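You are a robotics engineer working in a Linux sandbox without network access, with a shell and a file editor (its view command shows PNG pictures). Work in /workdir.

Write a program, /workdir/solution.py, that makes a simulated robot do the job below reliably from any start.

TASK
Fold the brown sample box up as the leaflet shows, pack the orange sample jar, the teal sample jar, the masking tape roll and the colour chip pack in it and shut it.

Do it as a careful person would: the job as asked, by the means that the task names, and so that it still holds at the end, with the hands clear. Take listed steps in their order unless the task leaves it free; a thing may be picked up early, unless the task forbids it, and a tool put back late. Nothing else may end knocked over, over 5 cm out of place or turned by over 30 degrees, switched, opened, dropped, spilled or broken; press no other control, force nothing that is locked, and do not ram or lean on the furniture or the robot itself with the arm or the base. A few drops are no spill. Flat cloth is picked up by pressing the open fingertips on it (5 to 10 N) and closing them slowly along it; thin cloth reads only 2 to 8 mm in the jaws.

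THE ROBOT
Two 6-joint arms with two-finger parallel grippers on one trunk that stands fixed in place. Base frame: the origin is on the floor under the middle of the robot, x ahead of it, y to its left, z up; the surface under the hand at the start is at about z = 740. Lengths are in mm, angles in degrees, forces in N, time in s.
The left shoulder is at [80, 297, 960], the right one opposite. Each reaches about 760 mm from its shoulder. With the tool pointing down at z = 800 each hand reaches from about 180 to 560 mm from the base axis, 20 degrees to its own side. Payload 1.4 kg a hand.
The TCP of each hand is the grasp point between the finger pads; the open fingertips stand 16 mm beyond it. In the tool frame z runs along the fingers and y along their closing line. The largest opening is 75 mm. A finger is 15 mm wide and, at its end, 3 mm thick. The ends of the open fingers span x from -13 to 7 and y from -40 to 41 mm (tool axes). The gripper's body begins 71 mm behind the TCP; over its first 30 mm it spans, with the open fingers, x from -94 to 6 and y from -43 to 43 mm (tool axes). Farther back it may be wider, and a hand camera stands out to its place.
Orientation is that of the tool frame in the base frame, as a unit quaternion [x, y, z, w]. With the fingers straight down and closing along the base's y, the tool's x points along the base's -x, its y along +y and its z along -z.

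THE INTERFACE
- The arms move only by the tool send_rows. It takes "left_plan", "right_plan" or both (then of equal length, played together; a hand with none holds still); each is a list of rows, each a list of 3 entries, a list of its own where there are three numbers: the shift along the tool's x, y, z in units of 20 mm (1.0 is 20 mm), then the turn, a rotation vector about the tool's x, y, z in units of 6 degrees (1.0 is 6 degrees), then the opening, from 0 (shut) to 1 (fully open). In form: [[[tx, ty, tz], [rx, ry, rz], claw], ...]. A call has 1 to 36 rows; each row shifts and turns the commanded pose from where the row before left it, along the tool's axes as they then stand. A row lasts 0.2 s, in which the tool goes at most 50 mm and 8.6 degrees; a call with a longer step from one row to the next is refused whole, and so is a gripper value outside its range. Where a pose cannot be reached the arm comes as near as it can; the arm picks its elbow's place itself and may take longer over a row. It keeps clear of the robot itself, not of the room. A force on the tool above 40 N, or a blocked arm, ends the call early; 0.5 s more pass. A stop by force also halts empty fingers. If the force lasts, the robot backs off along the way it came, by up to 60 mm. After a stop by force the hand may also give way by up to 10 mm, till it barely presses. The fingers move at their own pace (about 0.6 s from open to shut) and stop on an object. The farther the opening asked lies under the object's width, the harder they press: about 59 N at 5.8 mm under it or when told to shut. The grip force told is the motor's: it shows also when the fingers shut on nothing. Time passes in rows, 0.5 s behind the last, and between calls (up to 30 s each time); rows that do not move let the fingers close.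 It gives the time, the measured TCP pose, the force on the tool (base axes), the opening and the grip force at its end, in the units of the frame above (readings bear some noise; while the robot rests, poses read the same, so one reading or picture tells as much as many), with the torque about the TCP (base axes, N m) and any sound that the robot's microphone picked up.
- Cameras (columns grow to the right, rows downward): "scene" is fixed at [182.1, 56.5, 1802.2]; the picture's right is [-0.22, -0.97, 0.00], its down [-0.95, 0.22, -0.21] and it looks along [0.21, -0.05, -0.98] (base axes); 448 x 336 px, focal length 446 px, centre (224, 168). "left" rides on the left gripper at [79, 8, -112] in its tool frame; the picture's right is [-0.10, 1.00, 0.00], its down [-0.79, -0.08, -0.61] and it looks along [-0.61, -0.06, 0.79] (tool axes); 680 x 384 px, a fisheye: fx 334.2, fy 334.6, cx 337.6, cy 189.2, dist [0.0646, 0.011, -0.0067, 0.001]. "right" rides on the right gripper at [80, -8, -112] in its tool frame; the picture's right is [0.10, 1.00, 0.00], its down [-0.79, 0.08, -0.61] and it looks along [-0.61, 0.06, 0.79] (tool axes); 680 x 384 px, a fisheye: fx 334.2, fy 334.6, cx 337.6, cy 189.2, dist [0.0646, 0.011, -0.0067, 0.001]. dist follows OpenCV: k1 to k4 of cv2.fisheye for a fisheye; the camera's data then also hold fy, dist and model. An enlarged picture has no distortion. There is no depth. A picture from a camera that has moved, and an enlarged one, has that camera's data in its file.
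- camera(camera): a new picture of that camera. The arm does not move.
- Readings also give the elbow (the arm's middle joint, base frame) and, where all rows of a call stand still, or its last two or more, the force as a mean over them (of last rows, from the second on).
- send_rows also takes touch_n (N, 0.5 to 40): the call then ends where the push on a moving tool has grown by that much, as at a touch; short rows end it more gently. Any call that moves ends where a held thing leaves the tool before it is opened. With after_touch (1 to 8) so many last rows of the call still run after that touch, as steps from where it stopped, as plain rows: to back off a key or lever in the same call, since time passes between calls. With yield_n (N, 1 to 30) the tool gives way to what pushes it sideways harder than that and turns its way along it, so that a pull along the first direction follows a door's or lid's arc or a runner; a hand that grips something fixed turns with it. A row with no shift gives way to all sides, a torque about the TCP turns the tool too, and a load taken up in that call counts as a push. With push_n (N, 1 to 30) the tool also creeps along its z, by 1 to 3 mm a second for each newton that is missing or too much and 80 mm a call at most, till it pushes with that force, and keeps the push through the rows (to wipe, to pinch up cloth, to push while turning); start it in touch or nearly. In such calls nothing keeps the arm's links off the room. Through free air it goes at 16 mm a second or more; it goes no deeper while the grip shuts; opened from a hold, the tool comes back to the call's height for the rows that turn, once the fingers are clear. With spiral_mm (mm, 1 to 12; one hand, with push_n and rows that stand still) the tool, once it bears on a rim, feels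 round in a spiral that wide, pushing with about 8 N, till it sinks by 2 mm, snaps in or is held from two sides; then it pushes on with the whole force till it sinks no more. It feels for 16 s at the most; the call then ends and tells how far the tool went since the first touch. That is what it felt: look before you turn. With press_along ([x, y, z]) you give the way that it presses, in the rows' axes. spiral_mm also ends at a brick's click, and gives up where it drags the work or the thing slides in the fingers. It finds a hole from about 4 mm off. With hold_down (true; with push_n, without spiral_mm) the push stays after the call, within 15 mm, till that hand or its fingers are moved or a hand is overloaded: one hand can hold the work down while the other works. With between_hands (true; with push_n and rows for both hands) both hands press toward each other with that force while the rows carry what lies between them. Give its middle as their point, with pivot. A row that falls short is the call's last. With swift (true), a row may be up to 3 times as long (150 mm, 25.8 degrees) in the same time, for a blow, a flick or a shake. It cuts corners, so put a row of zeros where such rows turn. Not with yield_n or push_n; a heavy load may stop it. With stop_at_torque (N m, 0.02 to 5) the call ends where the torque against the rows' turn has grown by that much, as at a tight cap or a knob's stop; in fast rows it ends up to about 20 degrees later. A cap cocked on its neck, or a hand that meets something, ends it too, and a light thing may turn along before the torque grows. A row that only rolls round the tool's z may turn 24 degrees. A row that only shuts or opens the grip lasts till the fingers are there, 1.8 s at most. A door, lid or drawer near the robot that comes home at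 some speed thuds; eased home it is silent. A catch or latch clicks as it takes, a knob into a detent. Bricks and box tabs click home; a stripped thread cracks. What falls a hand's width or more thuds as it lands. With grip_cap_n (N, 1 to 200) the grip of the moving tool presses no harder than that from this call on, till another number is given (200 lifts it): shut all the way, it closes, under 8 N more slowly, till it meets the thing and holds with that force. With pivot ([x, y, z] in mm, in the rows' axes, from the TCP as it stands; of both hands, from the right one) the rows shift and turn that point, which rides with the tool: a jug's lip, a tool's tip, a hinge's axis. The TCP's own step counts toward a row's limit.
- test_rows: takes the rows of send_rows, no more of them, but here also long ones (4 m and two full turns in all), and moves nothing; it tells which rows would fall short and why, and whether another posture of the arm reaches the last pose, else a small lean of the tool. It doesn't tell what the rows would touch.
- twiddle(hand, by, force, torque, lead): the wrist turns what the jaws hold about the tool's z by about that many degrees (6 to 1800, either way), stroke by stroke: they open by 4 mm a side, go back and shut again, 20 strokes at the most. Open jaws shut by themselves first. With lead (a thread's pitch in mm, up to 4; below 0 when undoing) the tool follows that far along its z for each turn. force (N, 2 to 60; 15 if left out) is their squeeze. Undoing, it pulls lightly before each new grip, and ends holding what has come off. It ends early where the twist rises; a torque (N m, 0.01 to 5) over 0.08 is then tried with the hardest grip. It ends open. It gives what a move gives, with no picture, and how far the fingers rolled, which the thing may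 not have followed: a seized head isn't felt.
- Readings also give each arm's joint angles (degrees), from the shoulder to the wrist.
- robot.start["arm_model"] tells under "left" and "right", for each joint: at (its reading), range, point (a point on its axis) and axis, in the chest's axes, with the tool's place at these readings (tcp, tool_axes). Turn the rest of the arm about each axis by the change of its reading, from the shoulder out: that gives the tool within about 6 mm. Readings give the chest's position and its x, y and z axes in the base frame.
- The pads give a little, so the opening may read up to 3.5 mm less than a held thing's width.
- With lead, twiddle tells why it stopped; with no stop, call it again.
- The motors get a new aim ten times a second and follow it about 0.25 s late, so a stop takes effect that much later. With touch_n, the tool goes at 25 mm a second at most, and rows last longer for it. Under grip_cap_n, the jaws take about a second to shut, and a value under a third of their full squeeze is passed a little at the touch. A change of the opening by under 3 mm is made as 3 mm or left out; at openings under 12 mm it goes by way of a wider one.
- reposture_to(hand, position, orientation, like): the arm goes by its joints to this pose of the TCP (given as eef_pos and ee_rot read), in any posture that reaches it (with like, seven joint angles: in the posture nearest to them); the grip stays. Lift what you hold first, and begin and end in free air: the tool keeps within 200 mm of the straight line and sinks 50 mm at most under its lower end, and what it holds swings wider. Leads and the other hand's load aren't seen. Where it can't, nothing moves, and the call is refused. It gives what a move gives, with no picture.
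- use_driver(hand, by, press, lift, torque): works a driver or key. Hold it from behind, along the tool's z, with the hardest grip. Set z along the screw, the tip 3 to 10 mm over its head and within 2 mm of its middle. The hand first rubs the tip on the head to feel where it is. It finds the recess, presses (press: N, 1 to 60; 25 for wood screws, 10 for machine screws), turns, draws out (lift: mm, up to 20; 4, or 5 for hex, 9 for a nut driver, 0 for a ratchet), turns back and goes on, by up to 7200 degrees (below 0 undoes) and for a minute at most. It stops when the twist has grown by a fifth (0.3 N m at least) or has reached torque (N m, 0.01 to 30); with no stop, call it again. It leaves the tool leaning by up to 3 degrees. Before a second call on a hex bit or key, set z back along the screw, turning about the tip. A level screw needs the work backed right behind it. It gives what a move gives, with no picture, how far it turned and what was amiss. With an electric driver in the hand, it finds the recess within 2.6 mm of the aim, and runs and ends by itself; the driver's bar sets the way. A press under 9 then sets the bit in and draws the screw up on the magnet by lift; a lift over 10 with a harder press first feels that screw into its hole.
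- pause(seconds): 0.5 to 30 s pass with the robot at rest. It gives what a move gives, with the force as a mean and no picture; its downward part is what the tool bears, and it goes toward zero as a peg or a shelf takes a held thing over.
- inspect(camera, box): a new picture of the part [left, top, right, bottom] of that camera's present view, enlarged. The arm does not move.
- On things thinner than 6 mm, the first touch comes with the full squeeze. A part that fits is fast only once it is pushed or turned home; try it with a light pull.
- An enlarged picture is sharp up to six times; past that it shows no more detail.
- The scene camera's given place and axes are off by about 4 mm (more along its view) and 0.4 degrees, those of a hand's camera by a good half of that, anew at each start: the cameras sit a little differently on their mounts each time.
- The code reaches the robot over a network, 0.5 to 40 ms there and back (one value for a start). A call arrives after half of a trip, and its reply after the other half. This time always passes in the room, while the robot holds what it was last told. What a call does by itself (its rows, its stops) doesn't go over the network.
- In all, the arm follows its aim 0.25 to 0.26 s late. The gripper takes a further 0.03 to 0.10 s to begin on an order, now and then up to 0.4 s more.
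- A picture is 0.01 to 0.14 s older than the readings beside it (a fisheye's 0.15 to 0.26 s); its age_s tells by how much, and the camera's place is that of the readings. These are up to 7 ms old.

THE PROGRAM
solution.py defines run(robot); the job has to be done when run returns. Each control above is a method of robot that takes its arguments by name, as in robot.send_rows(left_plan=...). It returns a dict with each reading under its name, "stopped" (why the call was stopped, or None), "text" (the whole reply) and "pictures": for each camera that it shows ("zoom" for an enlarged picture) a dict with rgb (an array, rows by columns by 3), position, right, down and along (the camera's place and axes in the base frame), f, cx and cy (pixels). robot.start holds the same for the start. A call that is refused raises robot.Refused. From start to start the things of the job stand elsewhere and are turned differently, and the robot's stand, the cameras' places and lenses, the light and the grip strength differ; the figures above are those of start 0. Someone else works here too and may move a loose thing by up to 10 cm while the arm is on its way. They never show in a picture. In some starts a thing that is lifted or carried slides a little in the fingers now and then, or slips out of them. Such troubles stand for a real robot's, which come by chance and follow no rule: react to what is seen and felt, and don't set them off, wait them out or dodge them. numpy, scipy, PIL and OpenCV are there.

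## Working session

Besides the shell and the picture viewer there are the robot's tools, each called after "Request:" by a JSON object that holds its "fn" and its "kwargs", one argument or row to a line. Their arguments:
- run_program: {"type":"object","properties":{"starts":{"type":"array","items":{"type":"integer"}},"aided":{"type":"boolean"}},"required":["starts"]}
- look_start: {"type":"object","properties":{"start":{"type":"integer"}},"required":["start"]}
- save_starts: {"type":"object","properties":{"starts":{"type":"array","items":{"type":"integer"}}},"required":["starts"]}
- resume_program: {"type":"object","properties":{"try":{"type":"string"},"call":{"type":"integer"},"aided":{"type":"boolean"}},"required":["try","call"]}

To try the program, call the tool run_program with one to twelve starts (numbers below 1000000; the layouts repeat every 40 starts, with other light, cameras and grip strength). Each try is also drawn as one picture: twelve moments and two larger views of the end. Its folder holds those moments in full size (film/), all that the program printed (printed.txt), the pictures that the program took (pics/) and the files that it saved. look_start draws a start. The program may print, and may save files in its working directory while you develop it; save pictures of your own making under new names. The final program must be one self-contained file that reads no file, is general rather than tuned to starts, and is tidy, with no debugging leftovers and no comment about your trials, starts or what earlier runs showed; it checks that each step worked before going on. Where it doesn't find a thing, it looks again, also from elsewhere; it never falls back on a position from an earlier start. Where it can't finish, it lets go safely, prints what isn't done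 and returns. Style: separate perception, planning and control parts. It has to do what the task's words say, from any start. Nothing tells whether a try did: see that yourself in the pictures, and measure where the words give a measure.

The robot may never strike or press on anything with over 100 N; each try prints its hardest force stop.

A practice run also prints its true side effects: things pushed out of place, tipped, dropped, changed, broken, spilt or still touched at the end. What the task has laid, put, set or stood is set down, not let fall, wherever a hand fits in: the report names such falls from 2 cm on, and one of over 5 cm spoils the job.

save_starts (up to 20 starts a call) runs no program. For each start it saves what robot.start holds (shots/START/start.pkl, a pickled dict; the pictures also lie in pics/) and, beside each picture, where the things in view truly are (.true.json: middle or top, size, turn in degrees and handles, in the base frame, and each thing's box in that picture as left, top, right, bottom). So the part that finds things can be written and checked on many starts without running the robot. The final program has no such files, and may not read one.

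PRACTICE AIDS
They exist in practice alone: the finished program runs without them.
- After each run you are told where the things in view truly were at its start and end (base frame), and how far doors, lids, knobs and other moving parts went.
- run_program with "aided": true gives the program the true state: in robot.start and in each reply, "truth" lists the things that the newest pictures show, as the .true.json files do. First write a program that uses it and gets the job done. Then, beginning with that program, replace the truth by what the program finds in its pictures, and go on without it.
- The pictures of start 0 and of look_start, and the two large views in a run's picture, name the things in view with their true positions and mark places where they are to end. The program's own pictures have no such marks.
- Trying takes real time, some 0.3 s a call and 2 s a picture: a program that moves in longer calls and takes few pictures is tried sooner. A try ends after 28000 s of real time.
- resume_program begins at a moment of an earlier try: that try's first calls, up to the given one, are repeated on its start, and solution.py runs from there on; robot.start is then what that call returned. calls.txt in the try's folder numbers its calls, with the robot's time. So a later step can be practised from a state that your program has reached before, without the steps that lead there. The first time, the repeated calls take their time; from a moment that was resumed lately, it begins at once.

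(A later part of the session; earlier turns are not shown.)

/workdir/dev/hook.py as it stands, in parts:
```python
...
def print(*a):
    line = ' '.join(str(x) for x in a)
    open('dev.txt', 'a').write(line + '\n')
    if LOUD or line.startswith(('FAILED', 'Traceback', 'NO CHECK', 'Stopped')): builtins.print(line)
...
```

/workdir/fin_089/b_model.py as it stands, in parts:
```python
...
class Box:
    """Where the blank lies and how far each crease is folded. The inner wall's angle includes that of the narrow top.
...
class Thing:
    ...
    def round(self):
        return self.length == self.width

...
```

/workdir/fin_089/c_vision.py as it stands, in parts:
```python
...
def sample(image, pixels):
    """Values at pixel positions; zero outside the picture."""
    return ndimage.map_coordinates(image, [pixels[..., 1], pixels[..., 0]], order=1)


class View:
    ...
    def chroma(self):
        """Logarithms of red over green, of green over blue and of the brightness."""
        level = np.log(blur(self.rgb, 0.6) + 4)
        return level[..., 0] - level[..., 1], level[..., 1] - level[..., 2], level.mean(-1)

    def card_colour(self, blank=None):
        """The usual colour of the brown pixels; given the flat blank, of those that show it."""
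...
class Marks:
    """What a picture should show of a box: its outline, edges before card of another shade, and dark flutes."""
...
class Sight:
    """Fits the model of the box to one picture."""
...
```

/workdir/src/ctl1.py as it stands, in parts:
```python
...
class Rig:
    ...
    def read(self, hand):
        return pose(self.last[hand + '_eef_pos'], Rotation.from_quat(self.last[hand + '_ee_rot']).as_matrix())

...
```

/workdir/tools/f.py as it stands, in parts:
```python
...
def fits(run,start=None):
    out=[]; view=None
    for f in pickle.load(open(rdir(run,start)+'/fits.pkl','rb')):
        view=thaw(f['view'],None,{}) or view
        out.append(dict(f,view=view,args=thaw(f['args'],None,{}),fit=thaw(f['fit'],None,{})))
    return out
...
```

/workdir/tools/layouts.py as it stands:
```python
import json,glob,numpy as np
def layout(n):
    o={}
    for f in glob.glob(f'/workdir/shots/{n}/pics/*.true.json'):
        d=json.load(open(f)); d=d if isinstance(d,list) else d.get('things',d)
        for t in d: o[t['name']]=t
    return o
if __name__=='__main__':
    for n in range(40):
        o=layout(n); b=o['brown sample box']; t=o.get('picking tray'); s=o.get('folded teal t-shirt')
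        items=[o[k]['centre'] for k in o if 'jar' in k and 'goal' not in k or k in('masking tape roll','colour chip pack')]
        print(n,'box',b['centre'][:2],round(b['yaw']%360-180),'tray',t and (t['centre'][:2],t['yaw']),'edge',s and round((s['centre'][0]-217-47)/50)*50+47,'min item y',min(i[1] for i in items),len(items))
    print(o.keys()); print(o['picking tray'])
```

```bash
cd /workdir && python3 - <<'E'
exec(open('/workdir/tools/f.py').read())
ims=[]
def add(run,st,n,card=False):
    f=[f for f in fits(run,'start%d'%st) if f['n']==n][-1]; im=np.ascontiguousarray(f['view'].rgb[...,::-1]).copy()
    v=f['view']; print(st,n,'brown',v.brown,'own',v.card_colour(),'true-masked',v.card_colour(Box(f['truth'][0])))
    r,y,l=v.chroma(); m=Marks(v,f['fit'].box); p=m.pixel-4*m.normal; print('  inside marks',[np.percentile(sample(x,p[m.kind==0]),[10,50,90]).round(2).tolist() for x in (r,y,l)])
    if card: im=np.dstack([(Sight(v).card*255).astype(np.uint8)]*3)
    for p in m.pixel: cv2.circle(im,p.round().astype(int).tolist(),1,(0,0,255),-1)
    ims.append(cv2.resize(im,None,fx=0.75,fy=0.75,interpolation=cv2.INTER_AREA))
np.set_printoptions(precision=2)
add('089',66,3); add('089',66,9); add('089',66,9,True); add('089',117,1020); add('089',117,1020,True); add('089',117,1031)
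cv2.imwrite('/workdir/tmp/s.png',np.vstack([np.hstack(ims[:3]),np.hstack(ims[3:])]))
E
```

```text
66 3 brown None own (np.float32(0.14790845), np.float32(0.38373804)) true-masked (0.2, 0.3)
  inside marks [[0.04, 0.05, 0.07], [0.23, 0.25, 0.26], [4.63, 4.71, 4.78]]
66 9 brown (np.float64(0.2), np.float64(0.3)) own (np.float32(0.119645596), np.float32(0.3287711)) true-masked (0.2, 0.3)
  inside marks [[0.04, 0.05, 0.07], [0.23, 0.24, 0.26], [4.56, 4.71, 4.86]]
66 9 brown (np.float64(0.2), np.float64(0.3)) own (np.float32(0.119645596), np.float32(0.3287711)) true-masked (0.2, 0.3)
  inside marks [[0.04, 0.05, 0.07], [0.23, 0.24, 0.26], [4.56, 4.71, 4.86]]
117 1020 brown (np.float32(0.19399452), np.float32(0.28900194)) own (np.float32(0.23281908), np.float32(0.35650516)) true-masked (0.2, 0.3)
  inside marks [[0.08, 0.2, 0.25], [0.2, 0.36, 0.54], [2.68, 3.78, 4.61]]
117 1020 brown (np.float32(0.19399452), np.float32(0.28900194)) own (np.float32(0.23281908), np.float32(0.35650516)) true-masked (0.2, 0.3)
  inside marks [[0.08, 0.2, 0.25], [0.2, 0.36, 0.54], [2.68, 3.78, 4.61]]
117 1031 brown (np.float32(0.19399452), np.float32(0.28900194)) own (np.float32(0.21008587), np.float32(0.30547476)) true-masked (np.float32(0.21557808), np.float32(0.31289816))
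  inside marks [[0.21, 0.23, 0.26], [0.29, 0.33, 0.36], [4.17, 4.38, 4.62]]
```

View /workdir/tmp/s.png

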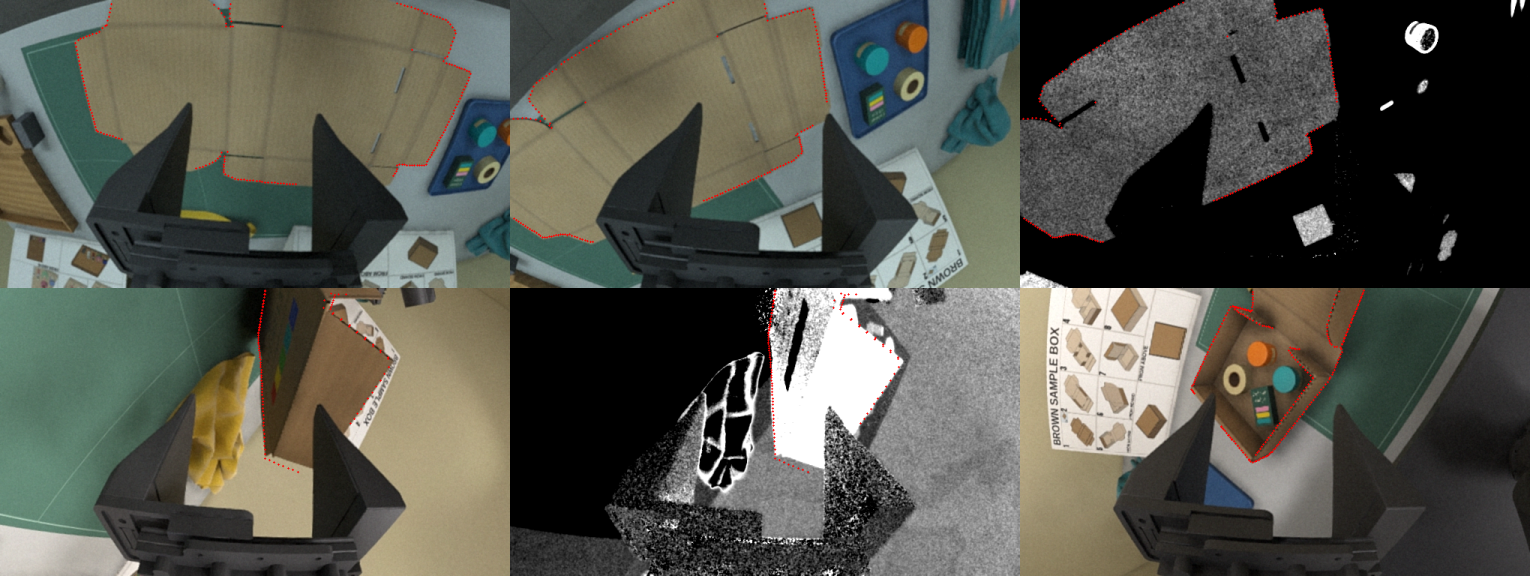

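```bash
cd /workdir; wc -l fin/*.py; ls runs | tail -5; cat tools/d.sh
```

```text
   195 fin/a_geometry.py
   166 fin/b_model.py
   489 fin/c_vision.py
   219 fin/d_control.py
   611 fin/e_planning.py
   495 fin/f_job.py
  2175 total
089_start50
089_start66
089_start70
089_start80
089_start97
#!/bin/bash
# d.sh run start [from-call] : compact dev log
awk -v a=${3:-0} '{n=$1; if($1=="!!"||$1=="**")n=$2; if($1=="==")n=$3; sub(/-.*/,"",n); if(n+0>=a || n !~ /^[0-9]/) print}' /workdir/runs/$1_*start$2/dev.txt | sed -e 's/\. / /g; s/\.\]/]/g; s/  */ /g; s/\[ /[/g; s/ (the readings.*//; s/the force on the tool passed its limit/force/; s/the held thing left the tool/heldleft/; s/hand out of reach, approached as far as the arm can/REACH/; s/stopped in row/row/; s/ hand)/)/' | cut -c1-${W:-150}
```

```bash
cd /workdir; cat fin/c_vision.py
```

```text
# ---------------------------------------------------------------- perception

def ramp(x, low, high):
    return np.clip((x - low) / (high - low), 0, 1)


def blur(image, sigma):
    return cv2.GaussianBlur(image.astype(np.float32), (0, 0), sigma)


def sample(image, pixels):
    """Values at pixel positions; zero outside the picture."""
    return ndimage.map_coordinates(image, [pixels[..., 1], pixels[..., 0]], order=1)


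class View:
    """A picture with its camera. `free` marks the pixels that no hand hides, `brown` is the card's colour in this camera."""

    def __init__(self, picture, brown=None):
        self.rgb = picture['rgb']
        self.T = pose(picture['position'], Rotation.from_matrix(
            np.column_stack([picture['right'], picture['down'], picture['along']])).as_matrix())
        self.f = np.array([picture['f'], picture.get('fy', picture['f'])])
        self.c = np.array([picture['cx'], picture['cy']]) - 0.5
        self.dist = picture.get('dist') if picture.get('model') == 'fisheye' else None
        self.free = np.pad(np.ones(np.array(self.rgb.shape[:2]) - 6, np.float32), 3)
        self.brown = brown

    @property
    def eye(self):
        return self.T[:3, 3]

    def project(self, points):
        p = apply(inv(self.T), points)
        if self.dist is None:
            return p[..., :2] / np.maximum(p[..., 2:], 1e-3) * self.f + self.c
        r = np.maximum(np.hypot(p[..., 0], p[..., 1]), 1e-9)
        t = np.minimum(np.arctan2(r, p[..., 2]), 1.6)
        return p[..., :2] * (t * self.stretch(t) / r)[..., None] * self.f + self.c

    def stretch(self, t):
        k, t2 = self.dist, t * t
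        return 1 + t2 * (k[0] + t2 * (k[1] + t2 * (k[2] + t2 * k[3])))

    def rays(self, pixels):
        m = (np.asarray(pixels, float) - self.c) / self.f
        if self.dist is None:
            d = np.concatenate([m, np.ones_like(m[..., :1])], -1)
        else:
            t = r = np.maximum(np.hypot(m[..., 0], m[..., 1]), 1e-9)
            for _ in range(8):
                t = r / self.stretch(t)
            d = np.concatenate([m * (np.sin(t) / r)[..., None], np.cos(t)[..., None]], -1)
        return unit(d) @ self.T[:3, :3].T

    def on_plane(self, pixels, z):
        d = self.rays(pixels)
        return self.eye + d * ((z - self.eye[2]) / d[..., 2:])

    def hide_hand(self, T, width):
        """Marks the fingers and the body of a hand as hidden."""
        profile = [(0, -6), (20, -23), (40, -40), (54, -58), (64, -78), (72, -98), (82, -98)]
        parts = [list(itertools.product((-96, 8), np.linspace(-50, 50, 5), (-64, -100)))]
        for side in (1, -1):
            parts.append([(x, side * (width / 2 + y), TIP - s) for s, back in profile
                          for x in (8, back) for y in (0, 3 + 0.33 * s)])
        mask = np.zeros(self.free.shape, np.uint8)
        for part in parts:
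            cv2.fillConvexPoly(mask, cv2.convexHull(self.project(apply(T, part)).astype(np.int32)), 1)
        self.free[cv2.dilate(mask, np.ones((15, 15))) > 0] = 0

    def hide(self, points, radius):
        """Marks balls round some points as hidden."""
        for pixel, far in zip(self.project(points), np.linalg.norm(points - self.eye, axis=1)):
            if abs(pixel).max() < 2000:
                cv2.circle(self.free, pixel.astype(int).tolist(), int(self.f[0] * radius / far), 0, -1)

    def chroma(self):
        """Logarithms of red over green, of green over blue and of the brightness."""
        level = np.log(blur(self.rgb, 0.6) + 4)
        return level[..., 0] - level[..., 1], level[..., 1] - level[..., 2], level.mean(-1)

    def card_colour(self, blank=None):
        """The usual colour of the brown pixels; given the flat blank, of those that show it."""
        red, yellow, light = self.chroma()
        brown = (red > 0.1) & (red < 0.42) & (yellow > 0.12) & (yellow < 0.55) & (light > 4.2)
        if blank:
            rows, columns = np.indices(brown.shape)
            u, v, _ = np.moveaxis(apply(inv(blank.B), self.on_plane(np.dstack([columns, rows]), TABLE)), -1, 0)
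            brown &= (abs(u) < 80) & (v > -330) & (v < 180)
        return (np.median(red[brown]), np.median(yellow[brown])) if brown.sum() > 200 else (0.2, 0.3)


def outline_samples(spacing=5.0):
    """Points along all panels' outlines: panel, place, direction, outward normal, and whether flutes show."""
    rows = []
    for index, (_, _, _, outline) in enumerate(PANELS.values()):
        corners = np.c_[outline, np.zeros(len(outline))]
        for a, b in zip(corners, np.roll(corners, -1, 0)):
            count, along = int(np.linalg.norm(b - a) / spacing), unit(b - a)
            outward = np.cross(along, Z)
            for s in (np.arange(count) + 0.5) / max(count, 1):
                point = a + s * (b - a)
                joined = any(cv2.pointPolygonTest(np.float32(other[3]), (point + 0.7 * outward)[:2].tolist(), False) > 0
                             for other in PANELS.values())
                rows.append((index, point, along, outward, abs(along[1]) > 0.6 and not joined))
    return [np.array(column) for column in zip(*rows)]


SAMPLES = outline_samples()
CARRIES = np.array([[hinge in lineage(name) for hinge in HINGES] for name in PANELS])


def first_hit(poses, eye, points):
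    """Where each ray from the eye meets the card, as a share of the way to its point (inf: nowhere), and its normal there."""
    shares = []
    for name, (normals, offsets) in PLANES.items():
        P = poses[name]
        turned = normals @ P[:3, :3].T
        rate = turned @ (points - eye).T
        share = (offsets - turned @ (eye - P[:3, 3]))[:, None] / np.where(abs(rate) < 1e-9, 1e-9, rate)
        enter, leave = np.where(rate < 0, share, 0).max(0), np.where(rate >= 0, share, np.inf).min(0)
        shares.append(np.where(enter < leave, enter, np.inf))
    return np.min(shares, 0), np.array([poses[name][:3, 2] for name in PLANES])[np.argmin(shares, 0)]


OUTLINE, SHADE, FLUTES = range(3)


class Marks:
    """What a picture should show of a box: its outline, edges before card of another shade, and dark flutes."""

    def __init__(self, view, box, every=1):
        poses = box.poses()
        panel, point, along, outward, fluted = (column[::every] for column in SAMPLES)
        P = np.array(list(poses.values()))[panel]
        turn = lambda vectors: np.einsum('nij,nj->ni', P[:, :3, :3], vectors)
        point, along, outward, up = turn(point) + P[:, :3, 3], turn(along), turn(outward), P[:, :3, 2]
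        sight, distance = unit(view.eye - point), np.linalg.norm(view.eye - point, axis=1)
        facing, above = (sight * outward).sum(1), (sight * up).sum(1)
        face = np.where(facing > 0, -np.sign(above), np.sign(above))[:, None] * up
        rim, away = point + CARD / 2 * face, outward + face
        seen = np.flatnonzero(sample(view.free, view.project(point)) > 0.9)
        probes = np.r_[(rim + 0.4 * away)[seen], (rim + 3 * away)[seen], (point + 0.4 * outward)[seen]]
        share, behind = first_hit(poses, view.eye, probes)
        beside, beyond, edge = (share.reshape(3, -1) - 1) * distance[seen]
        unlike = abs((behind[len(seen):2 * len(seen)] * up[seen]).sum(1)) < 0.8
        flutes = (fluted & (facing * CARD * view.f[0] / distance > 3))[seen] & (edge > 0)
        kinds = [np.isinf(beside) & np.isinf(beyond),
                 np.isfinite(beside + beyond) & (beside > 6) & (beyond > 6) & unlike & ~flutes, flutes]
        self.kind, index = np.nonzero(kinds)
        index = seen[index]
        self.panel, self.point = panel[index], np.where(self.kind[:, None] == FLUTES, point[index], rim[index])
        self.pixel = view.project(self.point)
        across = unit(view.project(self.point + along[index]) - self.pixel) @ [[0, 1], [-1, 0]]
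        outside = view.project(self.point + 0.4 * away[index]) - self.pixel
        self.normal = across * np.sign((across * outside).sum(1))[:, None]
        self.view, self.poses = view, poses

    def jacobian(self):
        """Pixels that each mark moves across itself for each mm and degree of the box's numbers."""
        pull = np.stack([((self.view.project(self.point + 0.1 * axis) - self.pixel) * self.normal).sum(1) * 10
                         for axis in (X, Y, Z)], 1)
        moment, B = np.cross(self.point, pull), self.poses['base']
        swing = lambda point, axis: (moment @ axis - pull @ np.cross(axis, point)) * np.pi / 180
        columns = list((pull @ B[:3, :3]).T) + [swing(B[:3, 3], axis) for axis in B[:3, :3].T]
        for name, carried in zip(HINGES, CARRIES[self.panel].T):
            _, point, axis, _ = PANELS[name]
            columns.append(carried * swing(apply(self.poses[name], [*point, 0]), self.poses[name][:3, :3] @ axis))
        return np.array(columns).T


ADRIFT = [20, 20, 20, 8, 8, 8]
LEVEL = [20, 20, 1.2, 0.3, 0.3, 8]
HELD = [8, 8, 1.2, 0.3, 0.3, 0.5]
MEASURED = [2.5, 2.5, 1.5, 0.3, 0.3, 0.7]


def foreknowledge(loose, spread=LEVEL):
    """What is known of the box's pose and creases before a picture, as an information matrix."""
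    return np.diag(np.array(spread + [12 if name in loose else 1 for name in HINGES], float) ** -2)


class Sight:
    """Fits the model of the box to one picture."""

    def __init__(self, view):
        self.view = view
        red, yellow, light = view.chroma()
        usual = view.brown or view.card_colour()
        red, yellow = red - usual[0], yellow - usual[1]
        self.card = (ramp(red, -0.2, -0.04) * ramp(yellow - 1.5 * np.maximum(red, 0), 0.55, 0.3)).astype(np.float32)
        filled = cv2.morphologyEx(light, cv2.MORPH_CLOSE, np.ones((7, 7)))
        self.holes = ramp(filled - light, 0.12, 0.6) * ramp(blur(self.card, 0.8), 0.3, 0.6)
        self.light, self.blurred = light, {}

    def response(self, marks, pixels, scale):
        """How well pixels (marks by alternatives) show their marks, from 0 to 1."""
        if scale not in self.blurred:
            sigma = max(scale, 1.2)
            self.blurred[scale] = (blur(self.card, 0.6 * scale), blur(self.light, 0.6 * scale),
                                   blur(self.holes, sigma) * (1.5 + 1.2 * sigma))
        card, light, holes = self.blurred[scale]
        step = 1.3 * scale * marks.normal[:, None]
        inner, outer, response = pixels - step, pixels + step, np.zeros(pixels.shape[:2])
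        outline, shade, flutes = (marks.kind == kind for kind in (OUTLINE, SHADE, FLUTES))
        inside, outside = sample(card, inner), sample(card, outer)
        contrast = abs(sample(light, inner) - sample(light, outer))
        response[outline] = (inside - outside + 0.7 * inside * ramp(outside, 0.3, 0.6) * contrast / (contrast + 0.25))[outline]
        response[shade] = (contrast / (contrast + 0.12) * ramp((inside + outside) / 2, 0.5, 0.8))[shade]
        response[flutes] = np.tanh(sample(holes, pixels[flutes]))
        return response

    def merit(self, marks, pixels, scale):
        shown = sample(self.view.free, pixels) > 0.9
        return ((self.response(marks, pixels, scale) - 0.3) * shown).sum(0)

    def seek_place(self, box, reach, turn, scale):
        """The best place on the table within a reach and a turn of the present one."""
        marks = Marks(self.view, box, every=2)
        spacing = scale * np.linalg.norm(self.view.eye - box.at(0, 0)) / self.view.f[0]
        steps = lambda limit, step: np.linspace(-limit, limit, 2 * int(limit / step + 1) + 1)
        shifts = np.array(list(itertools.product(steps(reach, spacing), steps(reach, spacing), [0])))
        middle, found = marks.point.mean(0) if len(marks.point) else box.at(0, 0), []
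        for angle in steps(turn, 0.35 * spacing):
            D = about(middle, Z, angle)
            merit = self.merit(marks, self.view.project(apply(D, marks.point)[:, None] + shifts), scale)
            merit -= 0.5 * (np.linalg.norm(shifts, axis=1) / reach + abs(angle) / turn)
            found.append((merit.max(), angle, pose(shifts[merit.argmax()]) @ D))
        return box.changed(max(found, key=lambda entry: entry[:2])[2] @ box.B)

    def seek_angles(self, box, ranges, earlier):
        """The best angles of some creases by this picture and earlier ones, each with the pose that it gave the box."""
        def merit(angles):
            marks = [(sight, Marks(sight.view, box.changed(B, **angles), every=2)) for sight, B in [(self, box.B), *earlier]]
            return (sum(sight.merit(each, each.pixel[:, None], 3)[0] for sight, each in marks)
                    - 0.01 * sum(abs(angle - box.angles[name]) for name, angle in angles.items()))

        angles = {name: box.angles[name] for name in ranges}
        for name, (low, high) in list(ranges.items()) * min(len(ranges), 2):
            step = 2 if name in ('back', 'lid') else 4
            angles = max(({**angles, name: angle} for angle in np.arange(low, high + step, step)), key=merit)
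        return box.changed(**angles)

    def locate(self, box, loose, ranges, earlier=(), held=False):
        """Finds the box, first near where it is expected; `ranges` gives creases that may be anywhere between two angles.

        A box that a hand holds cannot have turned.
        """
        fits, guesses, turn = [], [box], 1 if held else 6
        if len(ranges) > 1:
            guesses += [box.changed(**dict(zip(ranges, angles)))
                        for angles in itertools.product(*(np.linspace(*span, 4)[1:3] for span in ranges.values()))]
        for wide in (False, True):
            if not any(fit.share() > 0.72 for fit in fits):
                places = [self.seek_place(self.seek_place(guess, 20 * turn + 10, 5 * turn, 12) if wide else guess, 18, turn, 5)
                          for guess in guesses]
                states = places[:1] + [self.seek_angles(placed, ranges, earlier) for placed in places if ranges]
                fits += [self.refine(state, loose, HELD if held else LEVEL) for state in states]
        return max(fits, key=lambda fit: fit.found.sum() - 0.7 * len(fit.found))

    def locate_flat(self, box, wide):
        """Finds the flat blank when the camera's height and tilt are in doubt too."""
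        if wide:
            box = self.seek_place(box, 120, 20, 14)
        return self.refine(self.seek_place(box, 25, 6, 7), spread=ADRIFT, radii=(24, 16, 10, 6, 4, 3, 2))

    def refine(self, box, loose=(), spread=LEVEL, radii=(8, 5, 3, 2)):
        """Least squares on the marks."""
        prior = foreknowledge(loose, spread)
        total = np.zeros(len(prior))
        for radius in radii:
            marks = Marks(self.view, box)
            offsets = np.arange(-radius, radius + 0.1, 0.25)
            pixels = marks.pixel[:, None] + offsets[:, None] * marks.normal[:, None]
            response = self.response(marks, pixels, 1) * (sample(self.view.free, pixels) > 0.9)
            best = (response * (1 - 0.3 * (offsets / radius) ** 2)).argmax(1)
            near = np.maximum(response - 0.7 * response[np.arange(len(best)), best, None], 0)
            near *= abs(offsets - offsets[best, None]) < 2.1
            miss = (near * offsets).sum(1) / np.maximum(near.sum(1), 1e-9)
            trust = ramp(response.max(1), 0.25, 0.6) * np.where(marks.kind == OUTLINE, 1, 0.6)
            J, change = marks.jacobian(), np.zeros(len(prior))
            for _ in range(6):
                weight = trust / (1 + ((miss - J @ change) / (0.3 + 0.2 * radius)) ** 2)
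                information = J.T @ (J * weight[:, None]) + prior
                change = np.linalg.solve(information, J.T @ (weight * miss) - prior @ total)
            total += change
            box = Box(box.B @ nudge(change), {name: box.angles[name] + turn for name, turn in zip(HINGES, change[6:])})
        found = (trust > 0.2) & (abs(miss - J @ change) < 1.3)
        return Fit(box, np.linalg.inv(information), marks.panel, found)


class Fit:
    """A box as fitted to a picture."""

    def __init__(self, box, covariance, panels, found):
        self.box, self.covariance, self.panels, self.found = box, covariance, panels, found

    def share(self, name=None):
        """Share of the marks that were found: of all, or of those that a crease carries."""
        chosen = CARRIES[self.panels, HINGES.index(name)] if name else np.ones(len(self.found), bool)
        return self.found[chosen].sum() / (chosen.sum() + 2)

    def spread(self, name):
        index = 6 + HINGES.index(name)
        return np.sqrt(self.covariance[index, index])

    @property
    def firm(self):
        deviation = np.sqrt(np.diag(self.covariance))
        return self.share() > 0.55 and deviation[:2].max() < 1.5 and deviation[5] < 0.7


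GRID = 5.0
MAP_X, MAP_Y = np.arange(50, 900, GRID), np.arange(-800, 600, GRID)


def top_map(view, image, z=TABLE):
    """An image of a view laid out on a level plane, rows along x and columns along y."""
    points = np.stack(np.broadcast_arrays(MAP_X[:, None], MAP_Y, z), -1)
    return sample(image * view.free, view.project(points))


def find_blank(view):
    """The flat blank's likeliest places in a picture of the whole table, best first."""
    card = 2 * top_map(view, Sight(view).card).astype(np.float32) - 0.7
    found = []
    for turn in range(-70, 71, 2):
        shape = np.zeros((161, 161), np.uint8)
        for panel in PANELS.values():
            corners = np.array(panel[3]) @ rot(Z, turn)[:2, :2].T / GRID + 80
            cv2.fillConvexPoly(shape, np.round(corners[:, ::-1] * 16).astype(np.int32), 1, shift=4)
        template = 3.0 * shape - 2.0 * cv2.dilate(shape, np.ones((9, 9)))
        merit = cv2.filter2D(card, -1, template, borderType=cv2.BORDER_CONSTANT)
        i, j = np.unravel_index(merit.argmax(), merit.shape)
        found.append((merit[i, j] / shape.sum(), MAP_X[i], MAP_Y[j], turn))
    return [Box(box_pose(*entry[1:])) for entry in sorted(found, reverse=True)]


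def largest_patch(mask):
    labels, count = ndimage.label(mask)
    return labels == 1 + np.argmax(np.bincount(labels.ravel(), minlength=2)[1:]) if count else mask


class Table:
    """The free part of the table: bounded by its front edge, the right edge of the mat, the tray and the yellow cloth."""

    def __init__(self, views):
        green = blue = False
        votes = 0
        for view in views:
            red, yellow, light = view.chroma()
            steep = np.hypot(MAP_X[:, None] - view.eye[0], MAP_Y - view.eye[1]) < 2.2 * (view.eye[2] - TABLE)
            green |= steep & (top_map(view, (red < -0.22) & (yellow > 0.08) & (yellow < 0.5) & (light > 3.3)) > 0.5)
            blue |= steep & (top_map(view, (red < -0.22) & (yellow < -0.25) & (light > 3.0), TABLE + 8) > 0.5)
            votes += steep * top_map(view, 2.0 * ((yellow > 0.68) & (red < 0.45) & (light > 3.0)) - 1, TABLE + 10)
        green, blue, cloth = (ndimage.binary_opening(mask, np.ones((3, 3))) for mask in (green, blue, votes > 0.5))
        self.cloth = np.argwhere(cloth) * GRID + [MAP_X[0], MAP_Y[0]]
        rows, columns = np.flatnonzero(green.sum(1) * GRID > 70), np.flatnonzero(green.sum(0) * GRID > 70)
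        i, j = np.nonzero(largest_patch(ndimage.binary_closing(blue, np.ones((5, 5)))))
        if min(len(rows), len(columns)) * GRID < 200 or len(i) * GRID ** 2 < 12000:
            raise Failure('the mat or the tray was not found')
        self.edge, self.right = MAP_X[rows[0]] - 30, MAP_Y[columns[0]]
        self.tray = cv2.boxPoints(cv2.minAreaRect(np.float32(np.c_[MAP_X[i], MAP_Y[j]]))).astype(float)

    def trespass(self, points):
        """How far sets of points reach beyond the free part, at the back or toward the tray."""
        normals, offsets = panel_planes(self.tray)
        from_tray = (points[..., :2] @ normals[:4, :2].T - offsets[:4]).max(-1)
        return np.maximum(points[..., 0] - self.edge - 380, 28 - from_tray).max(-1)


PAINTS = {'orange': (0.62, 0.9, 0.17, 0.4), 'teal': (-0.95, 0.0, 0.35, 0.14), 'cream': (0.1, 0.32, 0.08, 0.13),
          'yellow': (0.15, 1.3, 0.16, 0.45), 'pink': (0.42, -0.13, 0.16, 0.16)}


def paint_map(paint, red, yellow, light):
    """How much a map shows of a paint on a top face, which is brighter than the sides next to it, however vivid it is."""
    usual_red, usual_yellow, red_range, yellow_range = PAINTS[paint]
    like = ramp(np.hypot((red.clip(-1, 0.68) - usual_red) / red_range, (yellow.clip(-1, 1.15) - usual_yellow) / yellow_range), 2, 1)
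    brightest = ndimage.maximum_filter(blur(light * (like > 0.5), 1.5), 31)
    return like * ramp(light - brightest, -0.4, -0.15)


def pattern_kernel(thing, paint, turn, step, foot):
    """Weights with which one paint counts around the middle of a thing's top; its side, down to the foot, is left out."""
    x, y = np.mgrid[-24:25, -24:25] * step
    a, b, r, kernel = x * cos(turn) + y * sin(turn), y * cos(turn) - x * sin(turn), np.hypot(x, y), 0
    down = np.clip((x * foot[0] + y * foot[1]) / (foot @ foot + 1e-9), 0, 1)
    side = (np.hypot(x - down * foot[0], y - down * foot[1]) < thing.width / 2) & (r > thing.width / 2)
    for _, weight, shape in (part for part in thing.pattern if part[0] == paint):
        if len(shape) == 2:
            depth = np.where(side, -step, np.minimum(r - shape[0], shape[1] - r))
        else:
            depth = np.minimum(shape[1] / 2 - abs(a - shape[0]), shape[2] / 2 - abs(b))
        region = ramp(depth, -step / 2, step / 2)
        kernel = kernel + weight * region / region.sum()
    return kernel


def seek_thing(view, thing, box, middle, reach):
    """The best match of a thing's top within a reach of a point: its merit, up to 1, and the thing's pose."""
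    step, floor = 1.5, TABLE + CARD
    span = (np.arange(3 * int(reach / 2.25 + 16)) + 0.5) * step - reach - 36
    points = np.stack(np.broadcast_arrays(middle[0] + span[:, None], middle[1] + span, floor + thing.height), -1)
    pixels = view.project(points)
    unhidden = first_hit(box.poses(), view.eye, points[1::3, 1::3].reshape(-1, 3))[0] > 1
    free = sample(view.free, pixels) * unhidden.reshape(len(span) // 3, -1).repeat(3, 0).repeat(3, 1)
    chroma = [sample(image, pixels) for image in view.chroma()]
    maps = {part[0]: np.float32(paint_map(part[0], *chroma) * free + 0.25 * (1 - free)) for part in thing.pattern}
    found, foot = [], (view.eye - middle)[:2] * thing.height / (view.eye[2] - floor)
    for turn in (0,) if thing.round else range(0, 360, 4):
        merit = sum(cv2.filter2D(image, -1, pattern_kernel(thing, paint, turn, step, foot)) for paint, image in maps.items())
        index = np.unravel_index(merit.argmax(), merit.shape)
        found.append((merit[index], turn, pose([*points[index][:2], floor], rot(Z, turn))))
    return max(found, key=lambda entry: entry[:2])[::2]


class Fingertip:
    """One open fingertip as its hand's camera shows it: dark against the brightest ground seen so far."""

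    def __init__(self, side, mount):
        self.middle = np.array([2.8, 39.8 * side, 12.0])
        sight = unit(self.middle - mount[:3, 3])
        up = unit(Z - sight * sight[2])
        across, down = np.meshgrid(np.arange(-18, 18, 0.25), np.arange(15, -19, -0.25))
        self.points = apply(inv(mount), self.middle + across[..., None] * np.cross(up, sight) + down[..., None] * up)
        self.patch = 0

    def add(self, view):
        self.patch = np.maximum(self.patch, sample(blur(view.rgb[..., 0], 0.5), view.project(apply(view.T, self.points))))
        dark = largest_patch(self.patch < np.percentile(self.patch, [8, 60]).mean())
        self.ray = unit(self.points[dark & (np.cumsum(dark.sum(1)) < 800)[:, None]].mean(0))

    def miss(self, mount):
        return np.cross(mount[:3, :3] @ self.ray, self.middle - mount[:3, 3])


class Calibration:
    """Joint offsets and camera mount of one arm, from its pictures of the blank and of its own fingertips."""

    def __init__(self, hand, mount):
        self.hand, self.given, self.mount = hand, mount, mount
        self.numbers, self.samples, self.places, self.browns = np.zeros(12), [], [], []
        self.tips = [Fingertip(side, mount) for side in (1, -1)]

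    @property
    def offset(self):
        return self.numbers[:6]

    def correct(self, picture, width):
        """The view of a picture from where the camera truly was."""
        view = View(picture, tuple(np.median(self.browns, 0)) if self.browns else None)
        view.q = joints(self.hand, view.T @ inv(self.given))
        T = chain(self.hand, view.q + self.offset)
        view.T = T @ self.mount
        view.hide_hand(T, width)
        return view

    def begin(self, box, doubt):
        """The pictures that follow show the blank at one place, known so far to within some mm."""
        self.places.append((np.array(box.place), doubt * np.array([1, 1, 0.2])))

    def add(self, view, fit):
        """Takes in a picture and gives the place of the blank."""
        B = fit.box.B
        _, points, directions = linkage(self.hand, view.q + self.offset)
        play = 0.2 * np.c_[np.cross(directions, B[:3, 3] - points) @ B[:3, :3] * np.pi / 180, directions @ B[:3, :3]]
        covariance = fit.covariance[:6, :6] + play.T @ play + np.diag([0.3] * 3 + [0.1] * 3) ** 2
        self.samples.append((view.q, inv(view.T) @ B, np.linalg.inv(np.linalg.cholesky(covariance)), len(self.places) - 1))
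        guess, doubt = (np.array(column) for column in zip(*self.places))
        self.browns.append(view.card_colour(fit.box))
        for tip in self.tips:
            tip.add(view)

        def misses(x):
            places, mount = x[12:].reshape(-1, 3), self.given @ nudge(x[6:12])
            rows = [x[:12] / np.repeat([3, 2, 0.3], [6, 3, 3]), ((places - guess) / doubt).ravel()]
            rows += [tip.miss(mount) / 0.25 for tip in self.tips if len(self.samples) > 2]
            for q, seen, weight, index in self.samples:
                E = inv(box_pose(*places[index])) @ chain(self.hand, q + x[:6]) @ mount @ seen
                rows.append(weight @ np.r_[E[:3, 3], rotvec(E[:3, :3])])
            return np.concatenate(rows)

        x = least_squares(misses, np.r_[self.numbers, guess.ravel()], loss='soft_l1', f_scale=2, ftol=1e-4).x
        self.numbers, self.mount = x[:12], self.given @ nudge(x[6:12])
        return Box(box_pose(*x[-3:]))
```

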